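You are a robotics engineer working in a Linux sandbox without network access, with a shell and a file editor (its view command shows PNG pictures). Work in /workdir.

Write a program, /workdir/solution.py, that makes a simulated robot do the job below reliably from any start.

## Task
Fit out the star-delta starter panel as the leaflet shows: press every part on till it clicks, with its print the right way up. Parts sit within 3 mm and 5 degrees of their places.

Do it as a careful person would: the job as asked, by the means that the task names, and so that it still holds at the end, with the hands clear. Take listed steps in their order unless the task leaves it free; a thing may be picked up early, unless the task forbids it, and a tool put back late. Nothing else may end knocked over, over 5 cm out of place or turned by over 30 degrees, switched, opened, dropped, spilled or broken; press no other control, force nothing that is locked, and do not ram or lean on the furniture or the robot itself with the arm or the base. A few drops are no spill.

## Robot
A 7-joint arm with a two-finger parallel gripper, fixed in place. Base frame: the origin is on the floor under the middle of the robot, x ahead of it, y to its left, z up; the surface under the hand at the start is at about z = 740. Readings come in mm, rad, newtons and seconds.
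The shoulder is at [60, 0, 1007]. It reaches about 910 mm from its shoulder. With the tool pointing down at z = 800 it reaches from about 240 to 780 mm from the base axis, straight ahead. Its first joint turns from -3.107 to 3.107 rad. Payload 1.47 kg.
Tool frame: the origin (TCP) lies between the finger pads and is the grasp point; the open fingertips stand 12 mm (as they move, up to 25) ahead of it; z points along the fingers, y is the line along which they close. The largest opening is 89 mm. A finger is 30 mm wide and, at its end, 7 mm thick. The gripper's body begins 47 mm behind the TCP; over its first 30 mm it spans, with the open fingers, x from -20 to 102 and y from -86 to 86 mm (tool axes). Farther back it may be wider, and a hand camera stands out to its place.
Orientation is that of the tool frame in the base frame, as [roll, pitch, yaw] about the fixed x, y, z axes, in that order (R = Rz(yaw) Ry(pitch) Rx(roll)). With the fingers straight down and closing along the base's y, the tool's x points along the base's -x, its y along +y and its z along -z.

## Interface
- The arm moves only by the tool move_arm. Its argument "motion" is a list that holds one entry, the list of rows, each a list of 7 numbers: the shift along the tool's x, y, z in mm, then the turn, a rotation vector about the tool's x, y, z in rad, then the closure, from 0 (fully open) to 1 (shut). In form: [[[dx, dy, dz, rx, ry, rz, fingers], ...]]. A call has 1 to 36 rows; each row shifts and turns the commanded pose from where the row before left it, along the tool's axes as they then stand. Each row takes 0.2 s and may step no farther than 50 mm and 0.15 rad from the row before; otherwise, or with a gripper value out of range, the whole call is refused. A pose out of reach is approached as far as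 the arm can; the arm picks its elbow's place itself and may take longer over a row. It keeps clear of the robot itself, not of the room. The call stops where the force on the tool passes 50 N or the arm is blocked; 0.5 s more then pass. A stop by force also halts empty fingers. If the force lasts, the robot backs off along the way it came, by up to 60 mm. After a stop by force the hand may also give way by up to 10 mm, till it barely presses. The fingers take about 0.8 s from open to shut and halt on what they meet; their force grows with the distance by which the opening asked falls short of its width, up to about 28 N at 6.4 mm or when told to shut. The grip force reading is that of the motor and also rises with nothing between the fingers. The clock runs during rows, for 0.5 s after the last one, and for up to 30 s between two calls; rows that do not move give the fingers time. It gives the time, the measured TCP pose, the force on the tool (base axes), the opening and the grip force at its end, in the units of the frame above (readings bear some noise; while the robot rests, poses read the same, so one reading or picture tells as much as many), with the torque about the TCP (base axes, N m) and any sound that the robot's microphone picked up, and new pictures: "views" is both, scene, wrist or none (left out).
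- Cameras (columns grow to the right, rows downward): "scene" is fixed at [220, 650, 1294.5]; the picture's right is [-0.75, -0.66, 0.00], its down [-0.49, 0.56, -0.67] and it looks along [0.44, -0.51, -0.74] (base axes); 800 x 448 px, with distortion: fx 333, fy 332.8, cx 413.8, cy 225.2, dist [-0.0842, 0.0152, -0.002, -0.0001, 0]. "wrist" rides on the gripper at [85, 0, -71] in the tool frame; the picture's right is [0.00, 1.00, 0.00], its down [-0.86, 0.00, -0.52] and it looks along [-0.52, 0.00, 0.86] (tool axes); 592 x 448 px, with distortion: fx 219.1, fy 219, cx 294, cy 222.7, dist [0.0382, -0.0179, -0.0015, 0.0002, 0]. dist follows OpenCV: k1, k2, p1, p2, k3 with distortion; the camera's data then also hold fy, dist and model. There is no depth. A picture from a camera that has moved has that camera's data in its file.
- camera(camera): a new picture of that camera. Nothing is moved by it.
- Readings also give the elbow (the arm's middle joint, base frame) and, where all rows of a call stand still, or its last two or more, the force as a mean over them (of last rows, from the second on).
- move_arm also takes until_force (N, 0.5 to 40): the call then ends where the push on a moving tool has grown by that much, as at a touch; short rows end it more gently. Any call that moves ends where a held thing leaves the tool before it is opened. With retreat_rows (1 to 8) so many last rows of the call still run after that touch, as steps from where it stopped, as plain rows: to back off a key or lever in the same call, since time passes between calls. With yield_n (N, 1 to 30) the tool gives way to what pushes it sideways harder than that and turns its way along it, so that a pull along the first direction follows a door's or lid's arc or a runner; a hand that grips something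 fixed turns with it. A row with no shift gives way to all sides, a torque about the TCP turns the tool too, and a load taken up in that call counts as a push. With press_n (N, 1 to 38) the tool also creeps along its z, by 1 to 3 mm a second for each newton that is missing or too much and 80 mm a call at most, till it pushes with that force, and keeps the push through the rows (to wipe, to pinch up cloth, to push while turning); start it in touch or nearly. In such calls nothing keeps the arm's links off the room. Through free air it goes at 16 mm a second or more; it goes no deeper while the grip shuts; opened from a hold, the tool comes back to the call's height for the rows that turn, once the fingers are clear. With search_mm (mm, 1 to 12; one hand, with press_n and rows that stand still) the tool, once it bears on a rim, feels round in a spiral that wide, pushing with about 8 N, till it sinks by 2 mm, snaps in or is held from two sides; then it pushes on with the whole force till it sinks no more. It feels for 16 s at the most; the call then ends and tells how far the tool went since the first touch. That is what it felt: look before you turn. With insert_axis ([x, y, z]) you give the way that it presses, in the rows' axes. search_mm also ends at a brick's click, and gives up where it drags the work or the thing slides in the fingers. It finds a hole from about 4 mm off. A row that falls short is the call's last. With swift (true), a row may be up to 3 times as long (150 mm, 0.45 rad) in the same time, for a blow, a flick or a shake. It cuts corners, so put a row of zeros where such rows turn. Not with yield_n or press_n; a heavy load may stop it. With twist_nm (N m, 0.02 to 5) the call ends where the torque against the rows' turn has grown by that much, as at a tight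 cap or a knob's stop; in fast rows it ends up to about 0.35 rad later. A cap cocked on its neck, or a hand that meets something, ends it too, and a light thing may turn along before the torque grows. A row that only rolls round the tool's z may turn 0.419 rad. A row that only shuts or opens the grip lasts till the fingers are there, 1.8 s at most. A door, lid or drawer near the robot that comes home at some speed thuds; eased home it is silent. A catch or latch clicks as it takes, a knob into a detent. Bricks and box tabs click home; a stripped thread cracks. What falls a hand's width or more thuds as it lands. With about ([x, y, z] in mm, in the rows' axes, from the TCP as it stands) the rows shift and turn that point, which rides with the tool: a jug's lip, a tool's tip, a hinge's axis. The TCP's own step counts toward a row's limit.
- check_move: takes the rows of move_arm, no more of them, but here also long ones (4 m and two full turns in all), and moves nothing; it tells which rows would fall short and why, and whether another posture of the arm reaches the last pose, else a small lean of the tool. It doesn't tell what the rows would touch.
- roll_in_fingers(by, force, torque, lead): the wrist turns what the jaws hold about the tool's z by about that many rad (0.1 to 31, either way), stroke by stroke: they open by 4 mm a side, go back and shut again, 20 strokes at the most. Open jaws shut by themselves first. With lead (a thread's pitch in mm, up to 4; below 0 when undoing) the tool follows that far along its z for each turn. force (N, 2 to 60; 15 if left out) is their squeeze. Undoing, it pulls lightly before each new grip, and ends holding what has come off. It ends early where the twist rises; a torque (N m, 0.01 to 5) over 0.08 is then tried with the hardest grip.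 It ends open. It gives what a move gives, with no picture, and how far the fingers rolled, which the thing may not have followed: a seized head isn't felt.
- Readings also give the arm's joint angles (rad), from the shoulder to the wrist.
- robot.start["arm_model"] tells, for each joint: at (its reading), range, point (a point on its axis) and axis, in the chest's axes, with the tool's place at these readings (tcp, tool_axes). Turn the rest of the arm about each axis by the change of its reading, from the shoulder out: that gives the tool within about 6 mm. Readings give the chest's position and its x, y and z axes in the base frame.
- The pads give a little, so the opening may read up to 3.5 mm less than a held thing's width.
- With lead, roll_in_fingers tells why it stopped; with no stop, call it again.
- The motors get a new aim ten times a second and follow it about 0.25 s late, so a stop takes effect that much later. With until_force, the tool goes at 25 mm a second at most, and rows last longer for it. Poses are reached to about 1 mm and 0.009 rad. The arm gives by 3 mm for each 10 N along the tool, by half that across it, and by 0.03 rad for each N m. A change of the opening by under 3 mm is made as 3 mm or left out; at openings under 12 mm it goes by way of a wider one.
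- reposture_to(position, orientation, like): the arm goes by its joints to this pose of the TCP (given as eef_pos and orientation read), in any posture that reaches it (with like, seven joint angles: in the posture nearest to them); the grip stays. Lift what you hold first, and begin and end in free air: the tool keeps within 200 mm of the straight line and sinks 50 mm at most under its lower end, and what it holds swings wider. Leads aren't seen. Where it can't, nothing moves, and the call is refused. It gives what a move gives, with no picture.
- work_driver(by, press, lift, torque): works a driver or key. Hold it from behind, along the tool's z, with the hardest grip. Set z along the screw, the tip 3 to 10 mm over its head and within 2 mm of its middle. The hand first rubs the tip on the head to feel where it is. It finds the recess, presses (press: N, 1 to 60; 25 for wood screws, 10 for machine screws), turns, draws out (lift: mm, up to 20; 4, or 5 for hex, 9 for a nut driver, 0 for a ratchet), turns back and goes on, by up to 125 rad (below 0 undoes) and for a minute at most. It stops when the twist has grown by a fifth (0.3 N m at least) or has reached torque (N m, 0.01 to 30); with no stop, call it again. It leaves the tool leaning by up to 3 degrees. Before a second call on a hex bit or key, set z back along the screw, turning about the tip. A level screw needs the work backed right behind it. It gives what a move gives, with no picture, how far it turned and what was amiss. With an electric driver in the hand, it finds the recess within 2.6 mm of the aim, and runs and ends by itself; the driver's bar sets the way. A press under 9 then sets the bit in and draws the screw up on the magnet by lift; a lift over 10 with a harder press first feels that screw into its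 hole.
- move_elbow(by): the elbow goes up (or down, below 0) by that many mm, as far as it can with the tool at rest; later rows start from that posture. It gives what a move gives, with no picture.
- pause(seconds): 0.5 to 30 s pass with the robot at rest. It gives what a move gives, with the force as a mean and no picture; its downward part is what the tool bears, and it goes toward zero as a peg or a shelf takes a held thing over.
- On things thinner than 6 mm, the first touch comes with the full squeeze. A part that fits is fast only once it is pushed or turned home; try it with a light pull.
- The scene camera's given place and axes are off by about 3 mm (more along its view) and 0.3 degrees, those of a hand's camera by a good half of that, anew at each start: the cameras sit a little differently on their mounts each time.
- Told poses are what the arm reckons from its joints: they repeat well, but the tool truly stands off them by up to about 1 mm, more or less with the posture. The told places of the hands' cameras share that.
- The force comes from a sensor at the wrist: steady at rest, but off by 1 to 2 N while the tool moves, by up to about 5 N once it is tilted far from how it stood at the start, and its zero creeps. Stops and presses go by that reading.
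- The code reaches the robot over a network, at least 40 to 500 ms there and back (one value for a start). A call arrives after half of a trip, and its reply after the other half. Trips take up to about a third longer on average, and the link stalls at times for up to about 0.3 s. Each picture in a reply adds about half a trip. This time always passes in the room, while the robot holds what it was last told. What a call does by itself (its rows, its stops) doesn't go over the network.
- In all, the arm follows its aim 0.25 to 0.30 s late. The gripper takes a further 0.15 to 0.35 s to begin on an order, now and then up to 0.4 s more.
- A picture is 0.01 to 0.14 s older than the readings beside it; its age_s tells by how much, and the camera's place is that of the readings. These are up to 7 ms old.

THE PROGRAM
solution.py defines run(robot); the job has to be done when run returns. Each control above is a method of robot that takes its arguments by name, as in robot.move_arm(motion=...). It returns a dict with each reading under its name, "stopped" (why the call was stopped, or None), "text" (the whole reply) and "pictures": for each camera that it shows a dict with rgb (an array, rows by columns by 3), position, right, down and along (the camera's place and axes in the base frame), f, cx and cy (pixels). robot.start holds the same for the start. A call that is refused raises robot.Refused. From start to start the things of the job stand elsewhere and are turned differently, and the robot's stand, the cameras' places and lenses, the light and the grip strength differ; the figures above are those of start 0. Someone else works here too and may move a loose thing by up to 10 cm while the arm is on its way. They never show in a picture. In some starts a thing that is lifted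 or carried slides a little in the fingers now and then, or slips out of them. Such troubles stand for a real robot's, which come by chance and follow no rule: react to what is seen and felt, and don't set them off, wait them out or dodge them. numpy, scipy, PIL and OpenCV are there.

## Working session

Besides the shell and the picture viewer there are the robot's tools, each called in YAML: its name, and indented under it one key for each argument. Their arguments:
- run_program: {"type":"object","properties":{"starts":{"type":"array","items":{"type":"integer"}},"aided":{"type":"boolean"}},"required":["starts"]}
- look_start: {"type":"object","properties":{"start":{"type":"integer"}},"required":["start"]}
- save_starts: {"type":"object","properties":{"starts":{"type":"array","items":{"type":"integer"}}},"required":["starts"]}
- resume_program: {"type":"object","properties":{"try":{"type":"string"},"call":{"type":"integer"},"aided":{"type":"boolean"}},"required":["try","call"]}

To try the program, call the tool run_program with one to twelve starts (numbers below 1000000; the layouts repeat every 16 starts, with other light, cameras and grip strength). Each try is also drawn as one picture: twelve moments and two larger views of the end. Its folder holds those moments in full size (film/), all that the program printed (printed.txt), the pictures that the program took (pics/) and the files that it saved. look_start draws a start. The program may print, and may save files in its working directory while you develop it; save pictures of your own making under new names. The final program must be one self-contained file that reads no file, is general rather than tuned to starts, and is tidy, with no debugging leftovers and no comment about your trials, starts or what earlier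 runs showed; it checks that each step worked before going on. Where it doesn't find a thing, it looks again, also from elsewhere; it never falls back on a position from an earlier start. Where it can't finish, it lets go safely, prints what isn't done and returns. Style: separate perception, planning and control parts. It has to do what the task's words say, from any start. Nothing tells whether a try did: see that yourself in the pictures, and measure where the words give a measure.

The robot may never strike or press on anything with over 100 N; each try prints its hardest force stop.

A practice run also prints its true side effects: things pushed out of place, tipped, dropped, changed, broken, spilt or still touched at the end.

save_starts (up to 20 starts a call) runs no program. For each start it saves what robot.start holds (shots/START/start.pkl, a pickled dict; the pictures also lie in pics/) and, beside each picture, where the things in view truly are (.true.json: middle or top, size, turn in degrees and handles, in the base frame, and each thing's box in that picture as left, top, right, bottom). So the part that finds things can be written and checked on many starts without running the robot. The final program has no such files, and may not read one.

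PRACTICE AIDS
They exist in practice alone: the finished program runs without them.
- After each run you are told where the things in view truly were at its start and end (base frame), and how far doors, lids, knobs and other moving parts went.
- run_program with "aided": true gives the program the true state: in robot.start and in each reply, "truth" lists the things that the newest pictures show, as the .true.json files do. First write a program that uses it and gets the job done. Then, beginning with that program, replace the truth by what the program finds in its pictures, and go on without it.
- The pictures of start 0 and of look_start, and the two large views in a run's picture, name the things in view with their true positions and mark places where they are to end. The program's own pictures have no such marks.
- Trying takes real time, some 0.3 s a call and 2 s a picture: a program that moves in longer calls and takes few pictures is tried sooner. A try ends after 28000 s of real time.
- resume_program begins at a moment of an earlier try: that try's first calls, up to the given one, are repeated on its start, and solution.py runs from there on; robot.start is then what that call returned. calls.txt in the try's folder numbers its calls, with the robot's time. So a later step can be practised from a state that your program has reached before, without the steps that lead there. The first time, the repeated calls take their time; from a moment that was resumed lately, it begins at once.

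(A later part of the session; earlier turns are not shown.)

View /workdir/v/all0.png

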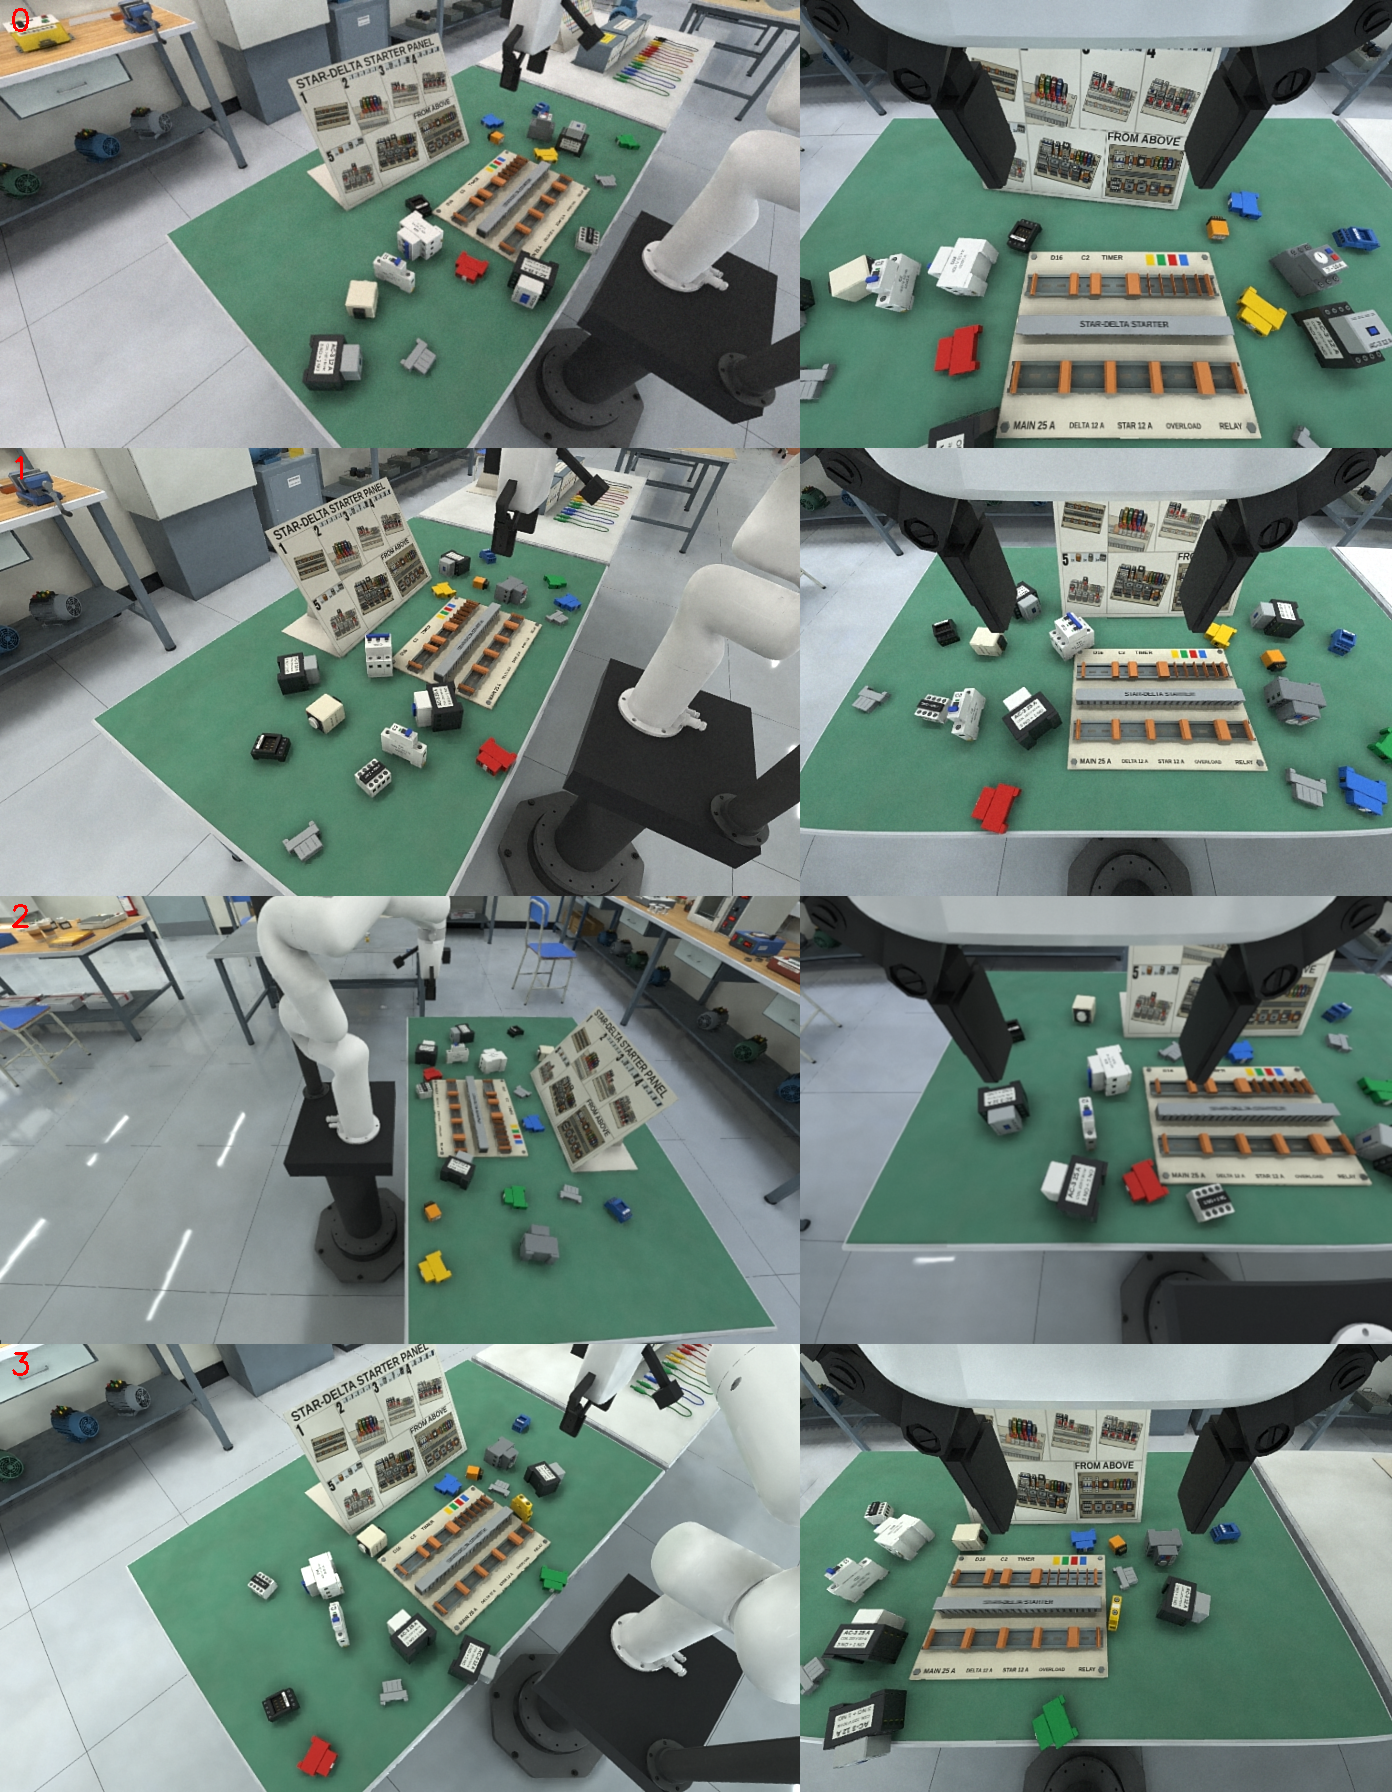

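View /workdir/v/all1.png

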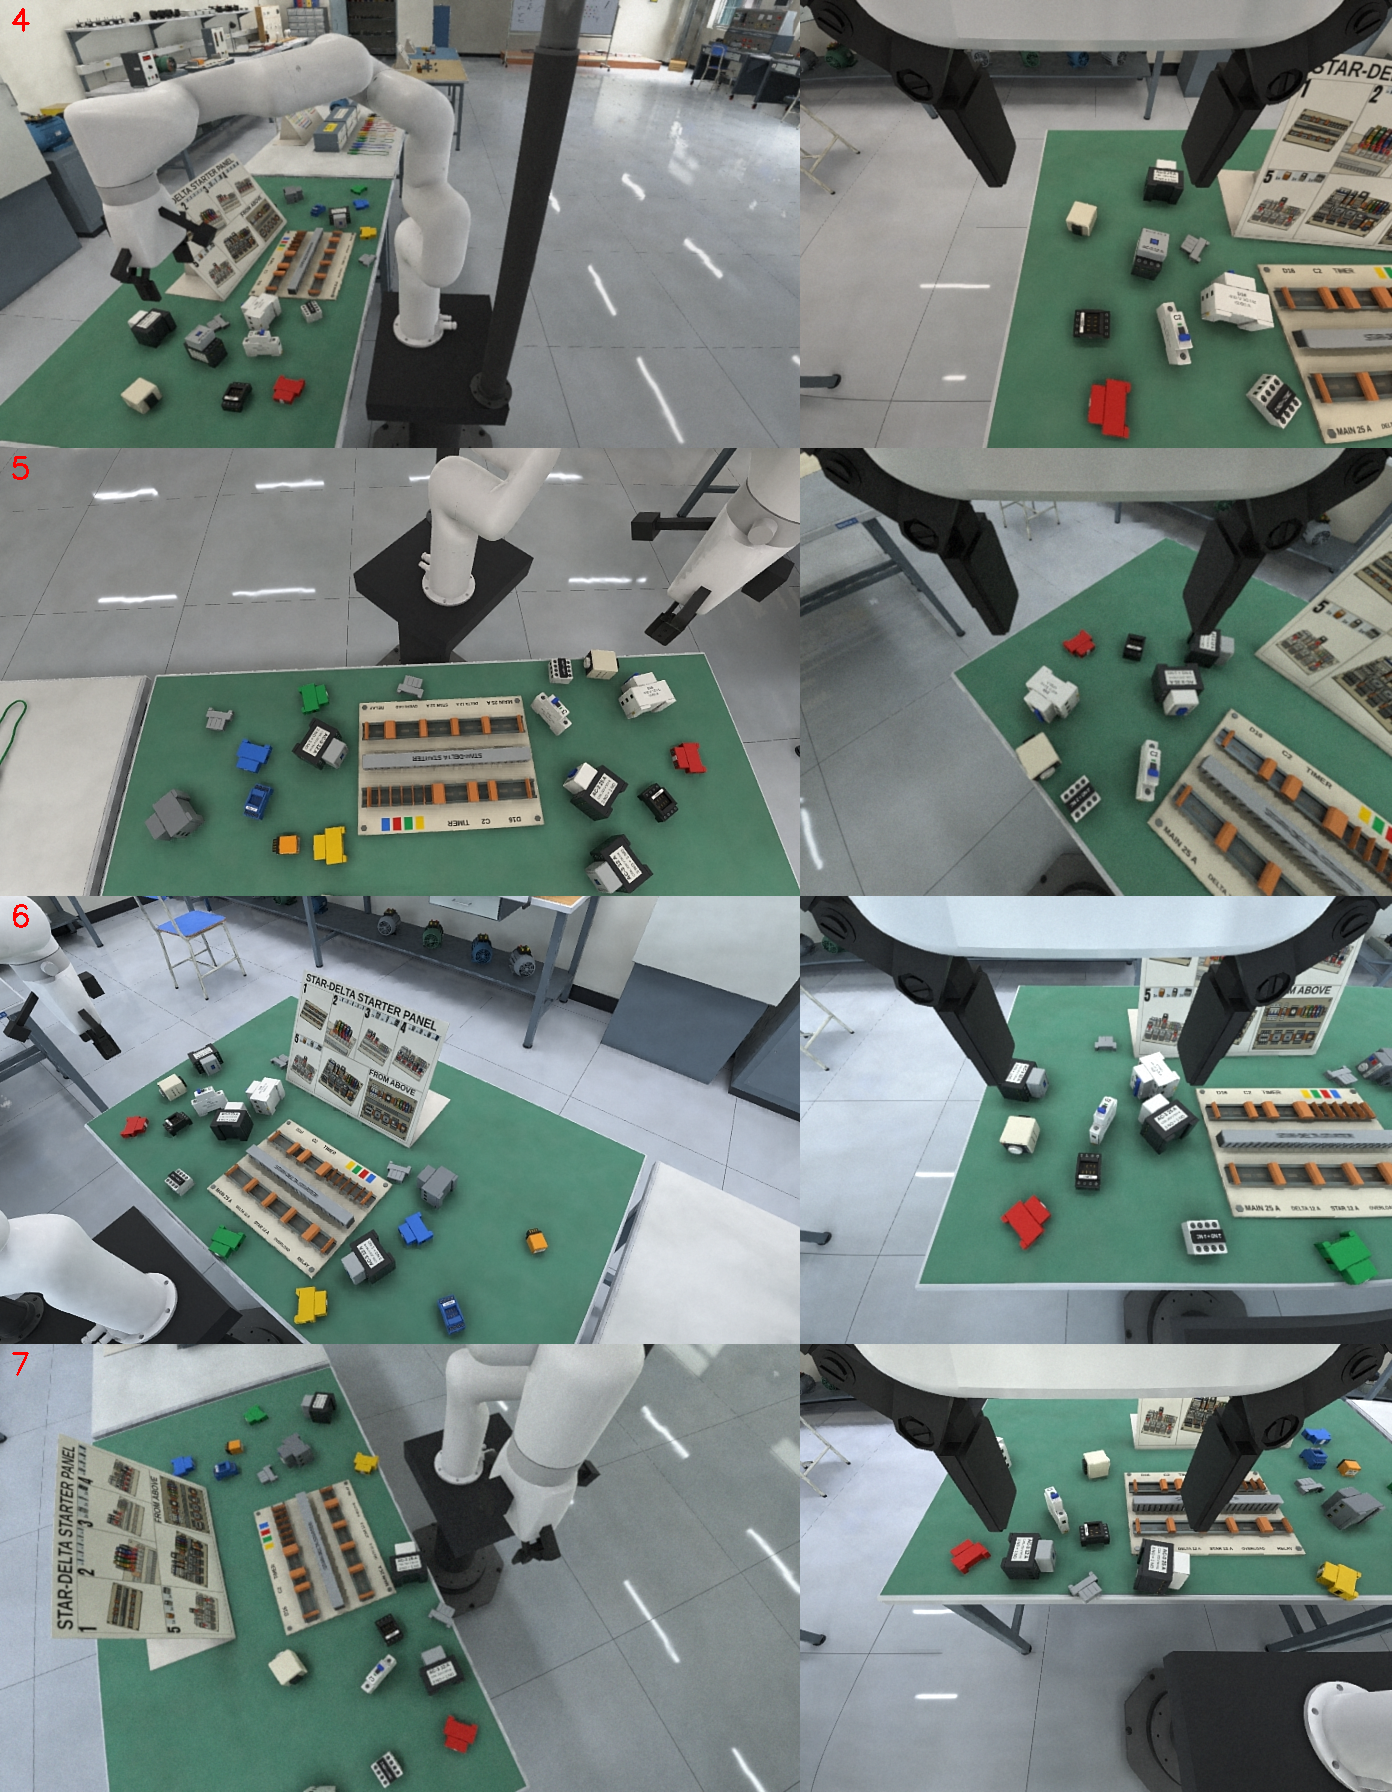

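View /workdir/v/all2.png

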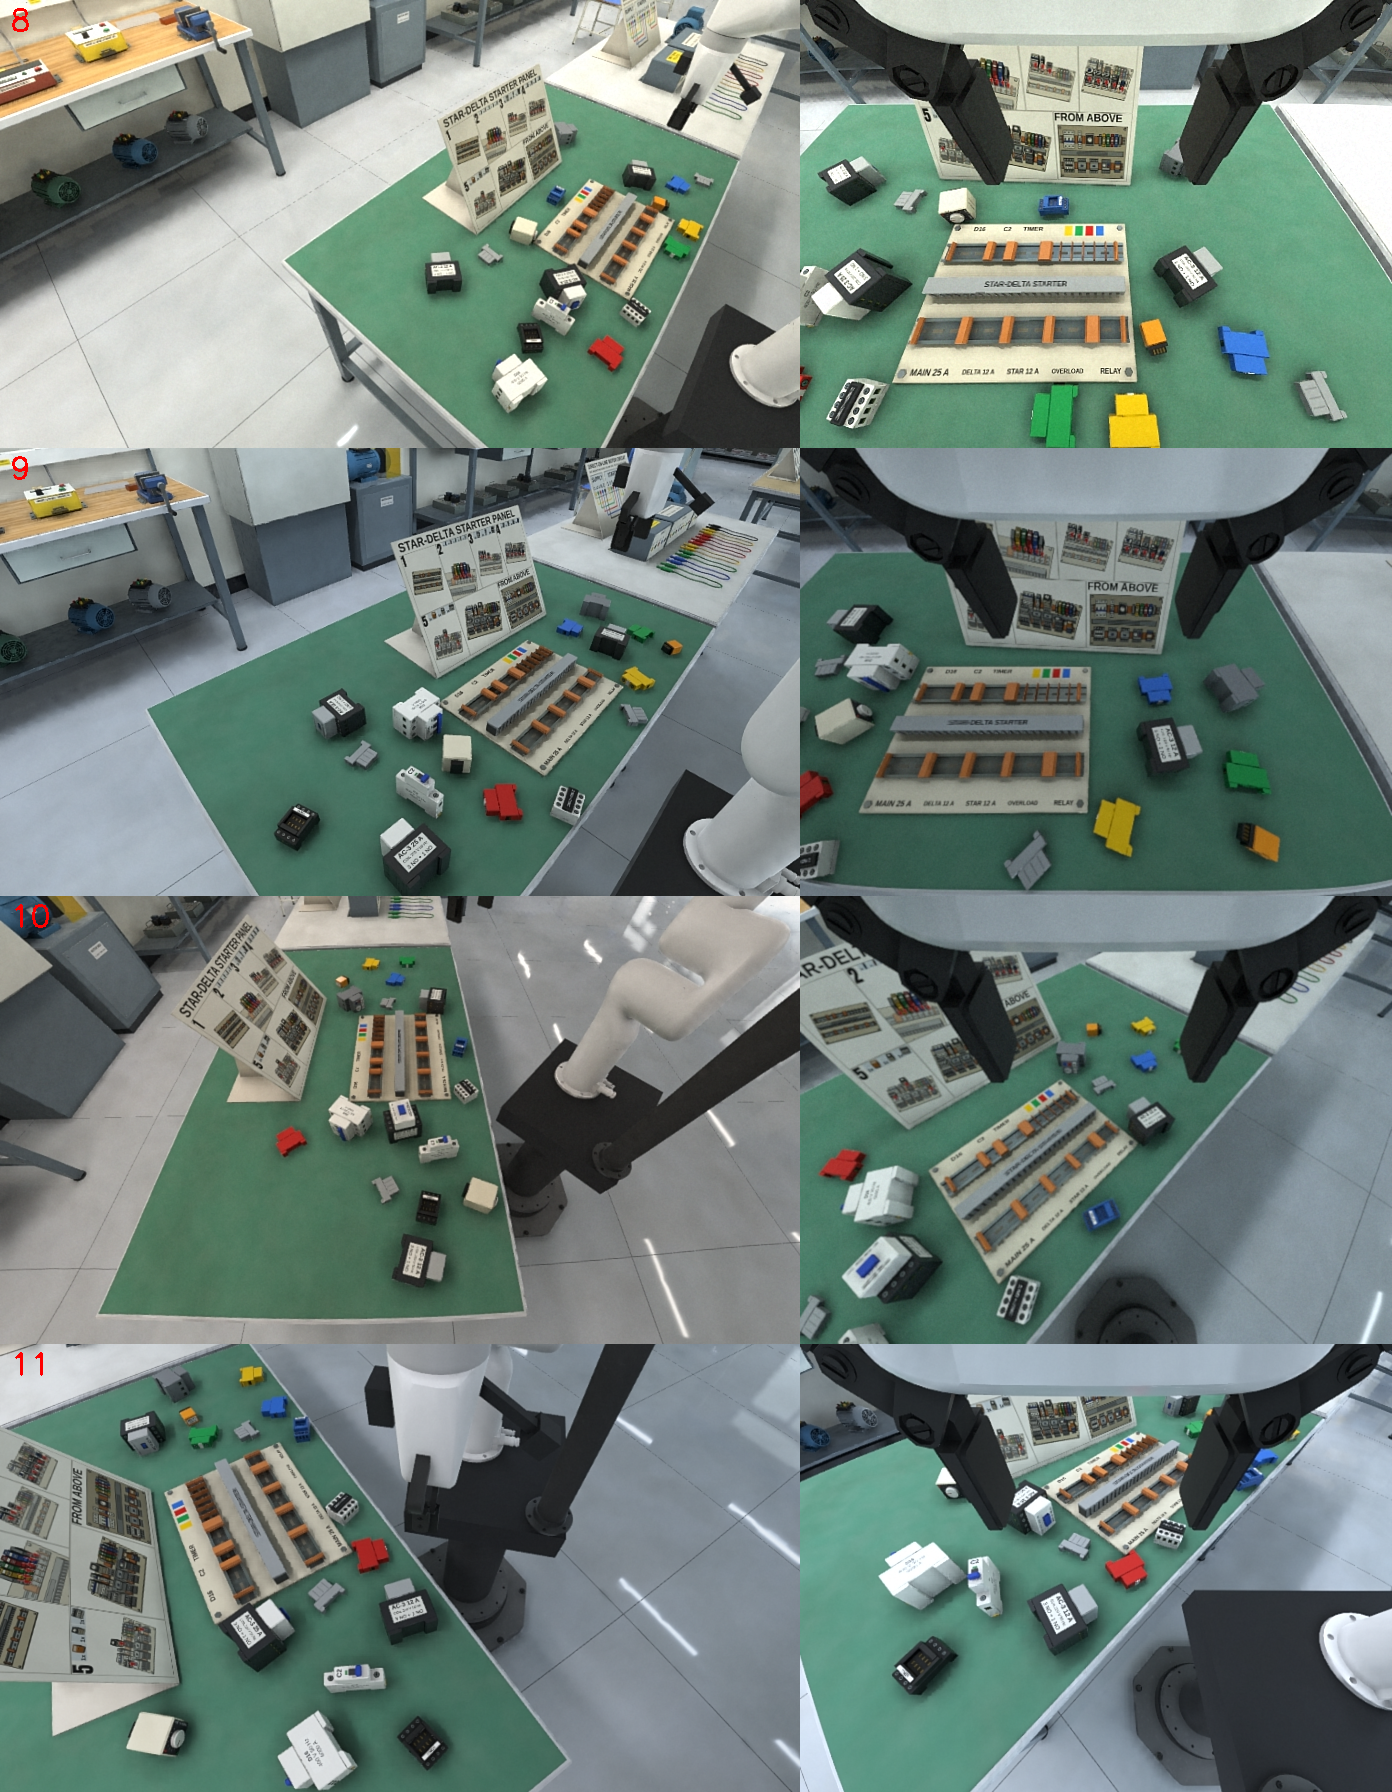

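View /workdir/v/all3.png

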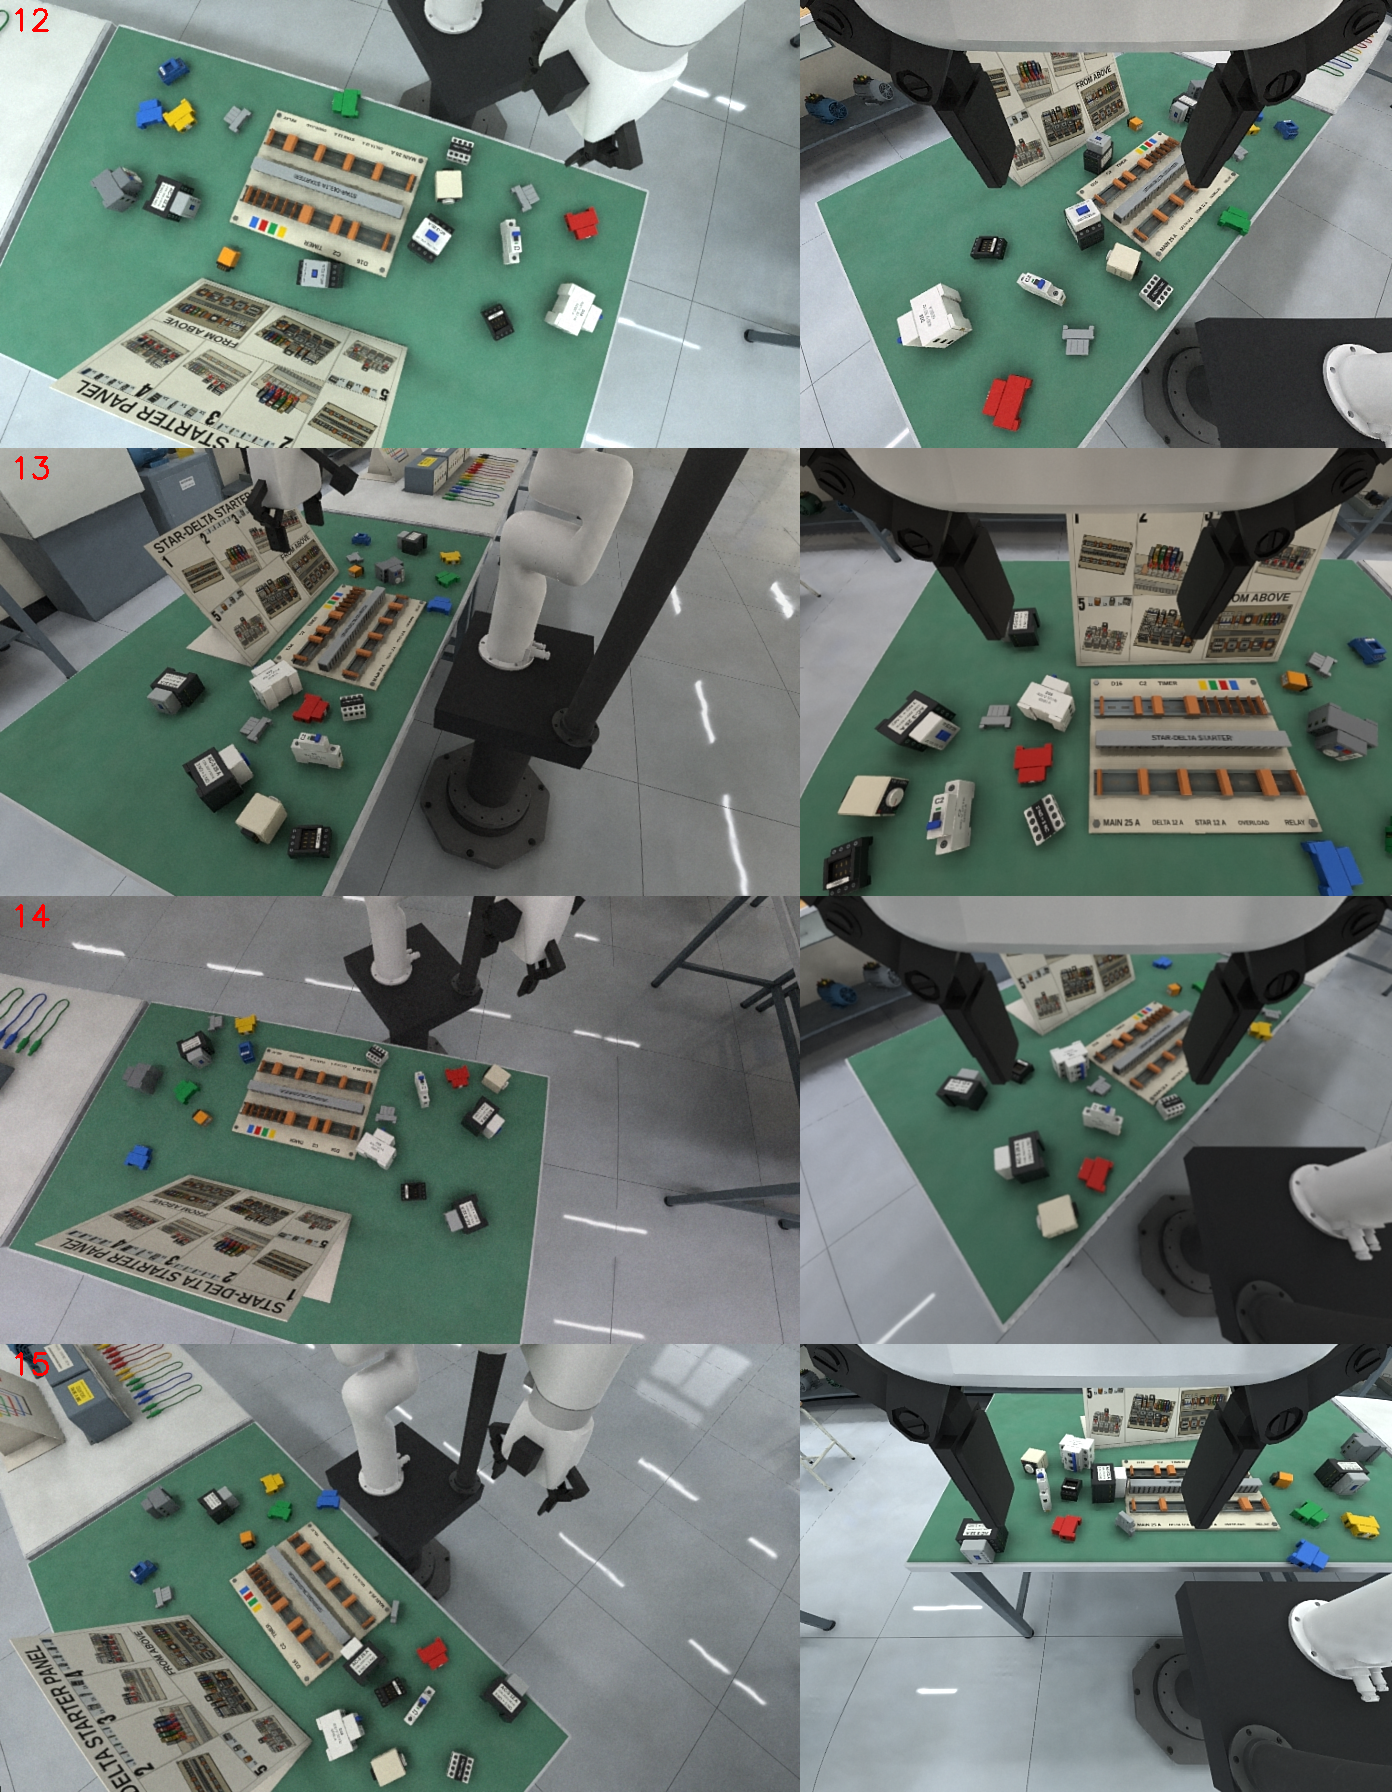

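```bash
cd /workdir; cat > dev/u.py <<'E'
import numpy as np, cv2, json, pickle
def K(p): return np.array([[p['f'],0,p['cx']],[0,p.get('fy',p['f']),p['cy']],[0,0,1.]])
def Rc(p): return np.array([p['right'],p['down'],p['along']],float).T
def ray(p,uv):
    n=cv2.undistortPoints(np.array(uv,float).reshape(-1,1,2),K(p),np.array(p['dist'],float)).reshape(-1,2)
    return np.c_[n,np.ones(len(n))]@Rc(p).T
def onz(p,uv,z):
    d=ray(p,uv); o=np.array(p['position']); return o+d*((z-o[2])/d[:,2:3])
def tri(ps,uvs):
    A=np.zeros((3,3));b=np.zeros(3)
    for p,uv in zip(ps,uvs):
        d=ray(p,[uv])[0]; d/=np.linalg.norm(d); M=np.eye(3)-np.outer(d,d); A+=M; b+=M@np.array(p['position'])
    return np.linalg.solve(A,b)
E
python3 - <<'E'
import sys; sys.path.insert(0,'dev')
from u import *
np.set_printoptions(precision=1,suppress=True)
d=pickle.load(open('shots/0/start.pkl','rb')); s=d['pictures']['scene']; w=d['pictures']['wrist']
f=lambda x,y:(260+x/3.5,20+y/3.5)
print('leaflet bottom',onz(s,[f(305,665),f(735,430),f(165,533)],740))
g=lambda x,y:(591-x/2.6,447-y/2.6)
print(onz(w,[g(478,490),g(982,545)],740))
print('panel',onz(w,[g(595,655),g(1065,655),g(1197,1138),g(512,1138)],743))
print('table',onz(w,[g(243,308),g(1383,308)],740), onz(s,[(167,235)],740))
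for z in (950,980,1000,1020): print(z,onz(s,[f(98,205),f(622,45)],z))
E
```

```text
leaflet bottom [[703.6 334.9 740. ]
 [643.9 -87.6 740. ]
 [893.2 311.  740. ]]
[[695.4 339.8 740. ]
 [636.9 -83.4 740. ]]
panel [[ 538.9  213.8  743. ]
 [ 538.9 -122.3  743. ]
 [ 287.1 -117.5  743. ]
 [ 287.6  211.7  743. ]]
table [[ 951.8  659.2  740. ]
 [ 949.  -572.7  740. ]] [[959.1 664.2 740. ]]
950 [[ 978.7  248.7  950. ]
 [ 907.1 -252.4  950. ]]
980 [[ 912.6  283.7  980. ]
 [ 847.2 -173.8  980. ]]
1000 [[ 868.6  306.9 1000. ]
 [ 807.3 -121.4 1000. ]]
1020 [[ 824.5  330.2 1020. ]
 [ 767.5  -69.  1020. ]]
```

```bash
cd /workdir; cat > dev/base.py <<'E'
import numpy as np, cv2, time, pickle, os
from scipy.spatial.transform import Rotation as Rot
np.set_printoptions(precision=2,suppress=True,linewidth=160)
CAM_AT=np.array([85.,0,-71]); CAM_ALONG=np.array([-.5183,0,.8552])
def pose_of(r):
    return np.array(r['eef_pos'],float), Rot.from_euler('xyz',r['orientation']).as_matrix()
class Arm:
    def __init__(s,robot):
        s.r=robot; s.last=robot.start; s.grip=0.; s.log=[]
    def rows(s,p0,R0,p1,R1,step=45,turn=.14):
        rv=Rot.from_matrix(R0.T@R1).as_rotvec()
        n=max(1,int(np.ceil(max(np.linalg.norm(p1-p0)/step,np.linalg.norm(rv)/turn))))
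        out=[];R=R0
        for i in range(n):
            out.append([*map(float,R.T@(p1-p0)/n),*map(float,rv/n),s.grip]); R=R@Rot.from_rotvec(rv/n).as_matrix()
        return out
    def goto(s,p,R=None,views=None,step=45,turn=.14,settle=2,**kw):
        p0,R0=pose_of(s.last)
        if R is None: R=R0
        rows=s.rows(p0,R0,np.array(p,float),R,step,turn)+[[0,0,0,0,0,0,s.grip]]*settle
        while rows:
            k=dict(kw)
            if len(rows)<=36 and views: k['views']=views
            s.last=s.r.move_arm(motion=[rows[:36]],**k); rows=rows[36:]
            if s.last['stopped']: print('STOP',s.last['stopped']); break
        if views: s.log.append(s.last)
        return s.last
def toolR(yaw,tilt=0.,roll=0.):
    """tool down, camera toward -heading; tilt>0 points the fingers toward heading"""
    return Rot.from_euler('z',yaw).as_matrix()@Rot.from_euler('y',-tilt).as_matrix()@np.diag([-1.,1,-1])
E
cat > dev/ex1.py <<'E'
def run(robot):
    print(os.getcwd(), os.listdir('.'), os.path.exists('/workdir/dev'), os.cpu_count())
    print([k for k in dir(robot) if not k.startswith('_')])
    a=Arm(robot)
    b0=np.array([695.4,339.8,740]); b1=np.array([636.9,-83.4,740]); t0=np.array([868.6,306.9,1000])
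    u=(b1-b0)/np.linalg.norm(b1-b0); v=t0-b0; v-=u*(u@v); H=np.linalg.norm(v); v/=H; n=np.cross(u,v)
    yaw=np.arctan2(-n[1],-n[0]); print(n,yaw,H)
    R=toolR(yaw,np.radians(50))
    a.goto([450,100,1050],R,views='wrist')
    for (s,t) in [(60,230),(160,230),(265,230),(370,230),(370,90),(290,90),(210,90),(130,90),(50,90)]:
        q=b0+u*s+v*t
        cam=q+n*125+v*10
        t1=time.time()
        r=a.goto(cam-R@CAM_AT,R,views='wrist')
        print(s,t,cam-R@CAM_AT,r['eef_pos'],r['orientation'],r['time_s'],time.time()-t1)
    print(r['text']); print(r.keys())
    pickle.dump(a.log,open('log.pkl','wb'))
E
cat dev/base.py dev/ex1.py > solution.py
```

```text
(no output)
```

run_program:
  starts: [0]
  aided: true

```text
start 0: the program ran to its end; ended at 20 s after 10 calls; force stops 0; side effects: none; picture: runs/002_start0/film.png
truly, at the start (base frame, mm): end stop middle [343.0, 490.0, 746.0], turned 6.0 degrees; terminal block middle [436.0, -163.0, 748.0], turned -44.0 degrees; terminal block middle [283.0, -400.0, 748.0], turned -139.0 degrees; terminal block middle [384.0, 288.0, 748.0], turned -79.0 degrees; terminal block middle [648.0, -213.0, 748.0], turned -104.0 degrees; end stop middle [268.0, -172.0, 746.0], turned -47.0 degrees; timer base middle [571.0, 227.0, 754.0], turned -109.0 degrees; control breaker middle [479.0, 405.0, 778.0], turned -78.0 degrees; three-pole breaker middle [504.0, 313.0, 767.0], turned -95.0 degrees; relay base middle [565.0, -390.0, 754.0], turned 171.0 degrees; overload relay middle [501.0, -251.0, 774.0], turned -72.0 degrees; small contactor middle [404.0, -247.0, 780.0], turned -80.0 degrees; small contactor middle [435.0, 588.0, 762.0], turned 42.0 degrees; main contactor middle [274.0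, 253.0, 767.0], turned -61.0 degrees; auxiliary block middle [231.0, 66.0, 756.0], turned 107.0 degrees; plug-in timer middle [487.0, 480.0, 760.0], turned 130.0 degrees
truly, at the end (base frame, mm): end stop middle [343.0, 490.0, 746.0], turned 6.0 degrees; terminal block middle [436.0, -163.0, 748.0], turned -44.0 degrees; terminal block middle [283.0, -400.0, 748.0], turned -139.0 degrees; terminal block middle [384.0, 288.0, 748.0], turned -79.0 degrees; terminal block middle [648.0, -213.0, 748.0], turned -104.0 degrees; end stop middle [268.0, -172.0, 746.0], turned -47.0 degrees; timer base middle [571.0, 227.0, 754.0], turned -109.0 degrees; control breaker middle [479.0, 405.0, 778.0], turned -78.0 degrees; three-pole breaker middle [504.0, 313.0, 767.0], turned -95.0 degrees; relay base middle [565.0, -390.0, 754.0], turned 171.0 degrees; overload relay middle [501.0, -251.0, 774.0], turned -72.0 degrees; small contactor middle [404.0, -247.0, 780.0], turned -80.0 degrees; small contactor middle [435.0, 588.0, 762.0], turned 42.0 degrees; main contactor middle [274.0, 253.0, 767.0], turned -61.0 degrees; auxiliary block middle [231.0, 66.0, 756.0], turned 107.0 degrees; plug-in timer middle [487.0, 480.0, 760.0], turned 130.0 degrees
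/workdir/runs/002_start0 ['.link', 'solution.py', 'printed.txt', 'pics'] True 2
['Refused', 'start']
[-0.82  0.11  0.56] -0.13736201336510634 314.0094052416245
60 230 [ 825.97  261.18 1028.29] [826.1, 261.0, 1030.0] [3.141, 0.874, 3.004] 5.7 1.9601948261260986
160 230 [ 812.27  162.12 1028.29] [811.8, 162.5, 1028.3] [3.141, 0.874, 3.004] 7.5 1.4162805080413818
265 230 [ 797.89   58.11 1028.29] [797.7, 58.4, 1027.2] [3.141, 0.874, 3.004] 9.3 1.3456785678863525
370 230 [ 783.52  -45.9  1028.29] [783.7, -46.1, 1028.2] [3.135, 0.868, 3.0] 11.2 1.1895942687988281
370 90 [705.75 -35.15 912.37] [706.3, -35.4, 912.7] [-3.138, 0.874, 3.004] 13.2 1.4463632106781006
290 90 [716.71  44.1  912.37] [716.7, 43.9, 912.6] [3.14, 0.875, 3.002] 14.8 1.1646459102630615
210 90 [727.66 123.34 912.37] [727.2, 123.7, 912.1] [3.14, 0.875, 3.002] 16.5 1.1113531589508057
130 90 [738.62 202.59 912.37] [738.8, 202.5, 912.4] [3.138, 0.869, 3.006] 18.1 1.2153594493865967
50 90 [749.57 281.84 912.37] [749.3, 281.6, 911.7] [-3.138, 0.874, 3.004] 19.7 1.1387817859649658
time_s: 19.7
eef_pos: [749.3, 281.6, 911.7]
orientation: [-3.138, 0.874, 3.004]
ft_force: [0.1, 0.0, 0.1]
mean force: [0.42, 0.13, 0.06]
moment: [0.02, 0.0, 0.0]
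finger_gap: 88.9
grasp_force: 0.0
joint angles: [1.105, 0.857, -0.84, 1.641, -0.026, 0.168, -2.29]
elbow: [205.0, 201.2, 1172.0]
joints allow a turn about the tool's z of: [6.109, -1.396]
chest position: [0.1, 0.2, 1007.1]
chest axes: [[1.0, 0.0001, 0.0], [-0.0001, 1.0, 0.0], [0.0, 0.0, 1.0]]
dict_keys(['stopped', 'text', 'time_s', 'eef_pos', 'orientation', 'ft_force', 'mean force', 'moment', 'finger_gap', 'grasp_force', 'joint angles', 'elbow', "joints allow a turn about the tool's z of", 'chest position', 'chest axes', 'truth', 'pictures'])
```

```bash
cd /workdir; ls -R runs/002_start0; cat runs/002_start0/calls.txt | cut -c1-200; python3 -c "
import cv2,numpy as np,glob
f=sorted(glob.glob('runs/002_start0/pics/*wrist.png')); print(f)
im=[cv2.imread(x)[::-1,::-1] for x in f]
cv2.imwrite('v/a.png',np.vstack([np.hstack(im[-9:-6]),np.hstack(im[-6:-3]),np.hstack(im[-3:])]))
"
```

```text
runs/002_start0:
calls.txt
film
film.png
log.pkl
pics
printed.txt
solution.py

runs/002_start0/film:
00_0s.png
01_0s.png
02_6s.png
03_6s.png
04_6s.png
05_11s.png
06_11s.png
07_16s.png
08_16s.png
09_16s.png
10_20s.png
11_20s.png

runs/002_start0/pics:
000_scene.json
000_scene.png
000_wrist.json
000_wrist.png
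001_wrist.json
001_wrist.png
002_wrist.json
002_wrist.png
004_wrist.json
004_wrist.png
005_wrist.json
005_wrist.png
006_wrist.json
006_wrist.png
008_wrist.json
008_wrist.png
009_wrist.json
009_wrist.png
010_wrist.json
010_wrist.png
012_wrist.json
012_wrist.png
013_wrist.json
013_wrist.png
1 2.5 s move_arm
2 5.7 s move_arm
3 7.5 s move_arm
4 9.3 s move_arm
5 11.2 s move_arm
6 13.2 s move_arm
7 14.8 s move_arm
8 16.5 s move_arm
9 18.1 s move_arm
10 19.7 s move_arm
['runs/002_start0/pics/000_wrist.png', 'runs/002_start0/pics/001_wrist.png', 'runs/002_start0/pics/002_wrist.png', 'runs/002_start0/pics/004_wrist.png', 'runs/002_start0/pics/005_wrist.png', 'runs/002_start0/pics/006_wrist.png', 'runs/002_start0/pics/008_wrist.png', 'runs/002_start0/pics/009_wrist.png', 'runs/002_start0/pics/010_wrist.png', 'runs/002_start0/pics/012_wrist.png', 'runs/002_start0/pics/013_wrist.png']
```

View /workdir/v/a.png

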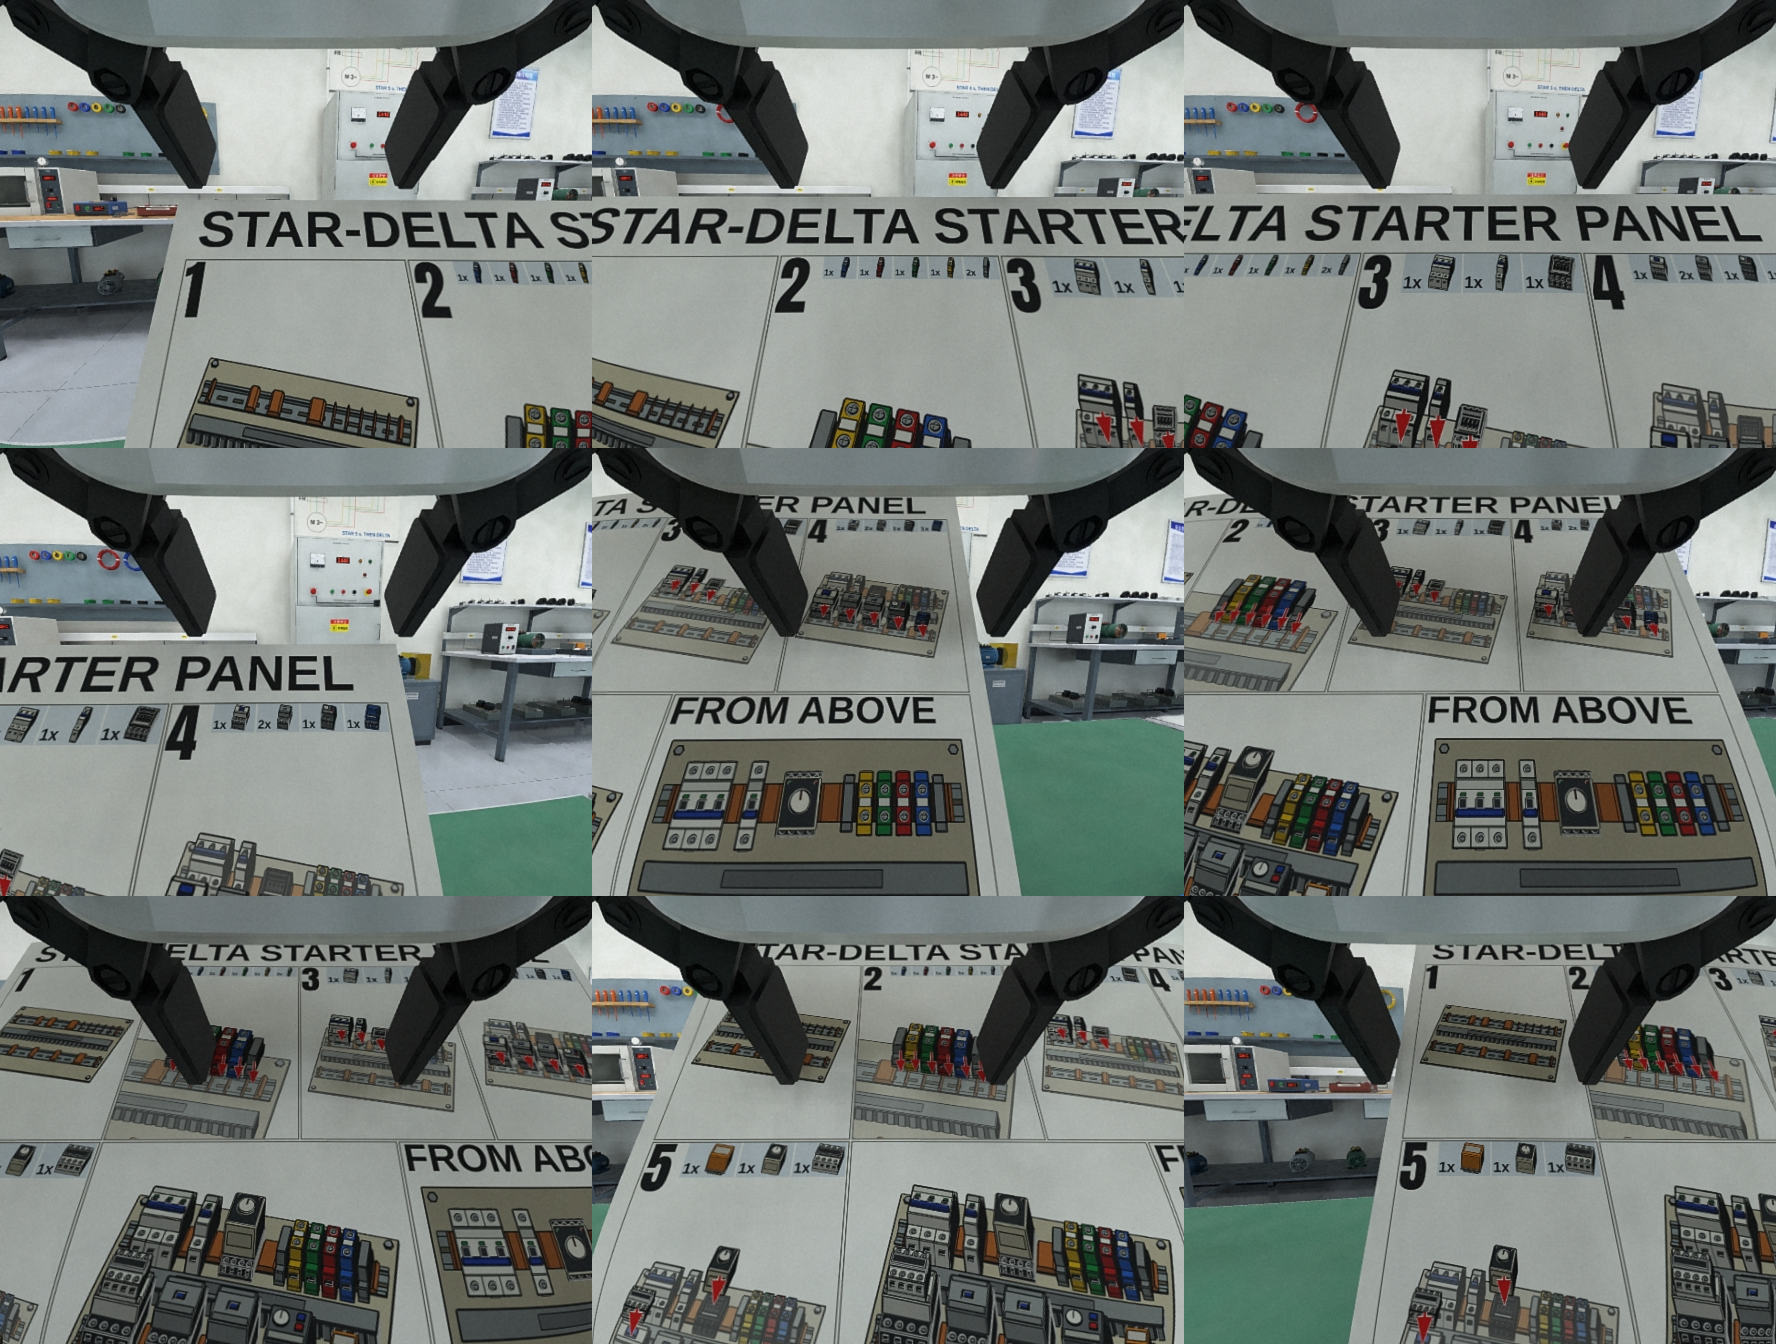

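```bash
cd /workdir
python3 - <<'E'
import pickle
L=pickle.load(open('/workdir/runs/002_start0/log.pkl','rb'))
for r in L[:1]+L[-1:]:
    print([ (t['name']) for t in r['truth']] if isinstance(r['truth'],list) else r['truth'])
print(L[0]['truth'][0])
E
cat > dev/ex2.py <<'E'
def run(robot):
    a=Arm(robot)
    b0=np.array([695.4,339.8,740]); b1=np.array([636.9,-83.4,740]); t0=np.array([868.6,306.9,1000])
    u=(b1-b0)/np.linalg.norm(b1-b0); v=t0-b0; v-=u*(u@v); H=np.linalg.norm(v); v/=H; n=np.cross(u,v)
    yaw=np.arctan2(-n[1],-n[0])
    R=toolR(yaw,np.radians(40))
    a.goto([500,100,1000],R)
    for (s,t) in [(340,45),(190,50),(60,50)]:
        q=b0+u*s+v*t
        cam=q+n*112+v*10
        r=a.goto(cam-R@CAM_AT,R,views='wrist')
        print(s,t,cam-R@CAM_AT,r['eef_pos'])
    a.goto([500,100,950],R)
    R=toolR(0,0)
    for x in (480,370):
      for y in (150,45,-60):
        a.goto([x+50,y,815],toolR(0,np.radians(-5)),views='wrist')
    a.goto([450,50,950],R,views='wrist')
    pickle.dump(a.log,open('log.pkl','wb'))
E
cat dev/base.py dev/ex2.py > solution.py
```

```text
['end stop', 'terminal block', 'terminal block', 'terminal block', 'terminal block', 'end stop', 'timer base', 'control breaker', 'three-pole breaker', 'relay base', 'overload relay', 'small contactor', 'small contactor', 'main contactor', 'auxiliary block', 'plug-in timer']
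['end stop', 'terminal block', 'terminal block', 'terminal block', 'terminal block', 'end stop', 'timer base', 'control breaker', 'three-pole breaker', 'relay base', 'overload relay', 'small contactor', 'small contactor', 'main contactor', 'auxiliary block', 'plug-in timer']
{'name': 'end stop', 'centre': [343.0, 490.0, 746.0], 'size': [12.0, 52.0, 42.0], 'yaw': 6.0, 'tilt': 90, 'foot_top_z': [740.0, 752.0]}
```

run_program:
  starts: [0]
  aided: true

```text
start 0: the program ran to its end; ended at 25 s after 12 calls; force stops 0; side effects: none; picture: runs/003_start0/film.png
truly, at the start (base frame, mm): end stop middle [343.0, 490.0, 746.0], turned 6.0 degrees; terminal block middle [436.0, -163.0, 748.0], turned -44.0 degrees; terminal block middle [283.0, -400.0, 748.0], turned -139.0 degrees; terminal block middle [384.0, 288.0, 748.0], turned -79.0 degrees; terminal block middle [648.0, -213.0, 748.0], turned -104.0 degrees; end stop middle [268.0, -172.0, 746.0], turned -47.0 degrees; timer base middle [571.0, 227.0, 754.0], turned -109.0 degrees; control breaker middle [479.0, 405.0, 778.0], turned -78.0 degrees; three-pole breaker middle [504.0, 313.0, 767.0], turned -95.0 degrees; relay base middle [565.0, -390.0, 754.0], turned 171.0 degrees; overload relay middle [501.0, -251.0, 774.0], turned -72.0 degrees; small contactor middle [404.0, -247.0, 780.0], turned -80.0 degrees; small contactor middle [435.0, 588.0, 762.0], turned 42.0 degrees; main contactor middle [274.0, 253.0, 767.0], turned -61.0 degrees; auxiliary block middle [231.0, 66.0, 756.0], turned 107.0 degrees; plug-in timer middle [487.0, 480.0, 760.0], turned 130.0 degrees
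truly, at the end (base frame, mm): end stop middle [343.0, 490.0, 746.0], turned 6.0 degrees; terminal block middle [436.0, -163.0, 748.0], turned -44.0 degrees; terminal block middle [283.0, -400.0, 748.0], turned -139.0 degrees; terminal block middle [384.0, 288.0, 748.0], turned -79.0 degrees; terminal block middle [648.0, -213.0, 748.0], turned -104.0 degrees; end stop middle [268.0, -172.0, 746.0], turned -47.0 degrees; timer base middle [571.0, 227.0, 754.0], turned -109.0 degrees; control breaker middle [479.0, 405.0, 778.0], turned -78.0 degrees; three-pole breaker middle [504.0, 313.0, 767.0], turned -95.0 degrees; relay base middle [565.0, -390.0, 754.0], turned 171.0 degrees; overload relay middle [501.0, -251.0, 774.0], turned -72.0 degrees; small contactor middle [404.0, -247.0, 780.0], turned -80.0 degrees; small contactor middle [435.0, 588.0, 762.0], turned 42.0 degrees; main contactor middle [274.0, 253.0, 767.0], turned -61.0 degrees; auxiliary block middle [231.0, 66.0, 756.0], turned 107.0 degrees; plug-in timer middle [487.0, 480.0, 760.0], turned 130.0 degrees
340 45 [697.24  -3.69 848.59] [697.5, -4.4, 849.6]
190 50 [720.56 144.52 852.73] [720.5, 145.2, 852.6]
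60 50 [738.36 273.29 852.73] [738.1, 272.9, 852.4]
```

```bash
cd /workdir; python3 -c "
import cv2,numpy as np,glob
f=sorted(glob.glob('runs/003_start0/pics/*wrist.png')); print(f)
im=[cv2.imread(x)[::-1,::-1] for x in f]
c=lambda i:cv2.resize(i[170:,60:532],None,fx=2,fy=2,interpolation=cv2.INTER_CUBIC)
cv2.imwrite('v/a.png',np.vstack([np.hstack([c(im[1]),c(im[2])]),np.hstack([c(im[3]),c(im[4])])]))
cv2.imwrite('v/b.png',np.vstack([np.hstack(im[4:7]),np.hstack(im[7:10])]))
"
```

```text
['runs/003_start0/pics/000_wrist.png', 'runs/003_start0/pics/002_wrist.png', 'runs/003_start0/pics/003_wrist.png', 'runs/003_start0/pics/005_wrist.png', 'runs/003_start0/pics/007_wrist.png', 'runs/003_start0/pics/009_wrist.png', 'runs/003_start0/pics/010_wrist.png', 'runs/003_start0/pics/011_wrist.png', 'runs/003_start0/pics/013_wrist.png', 'runs/003_start0/pics/014_wrist.png', 'runs/003_start0/pics/015_wrist.png']
```

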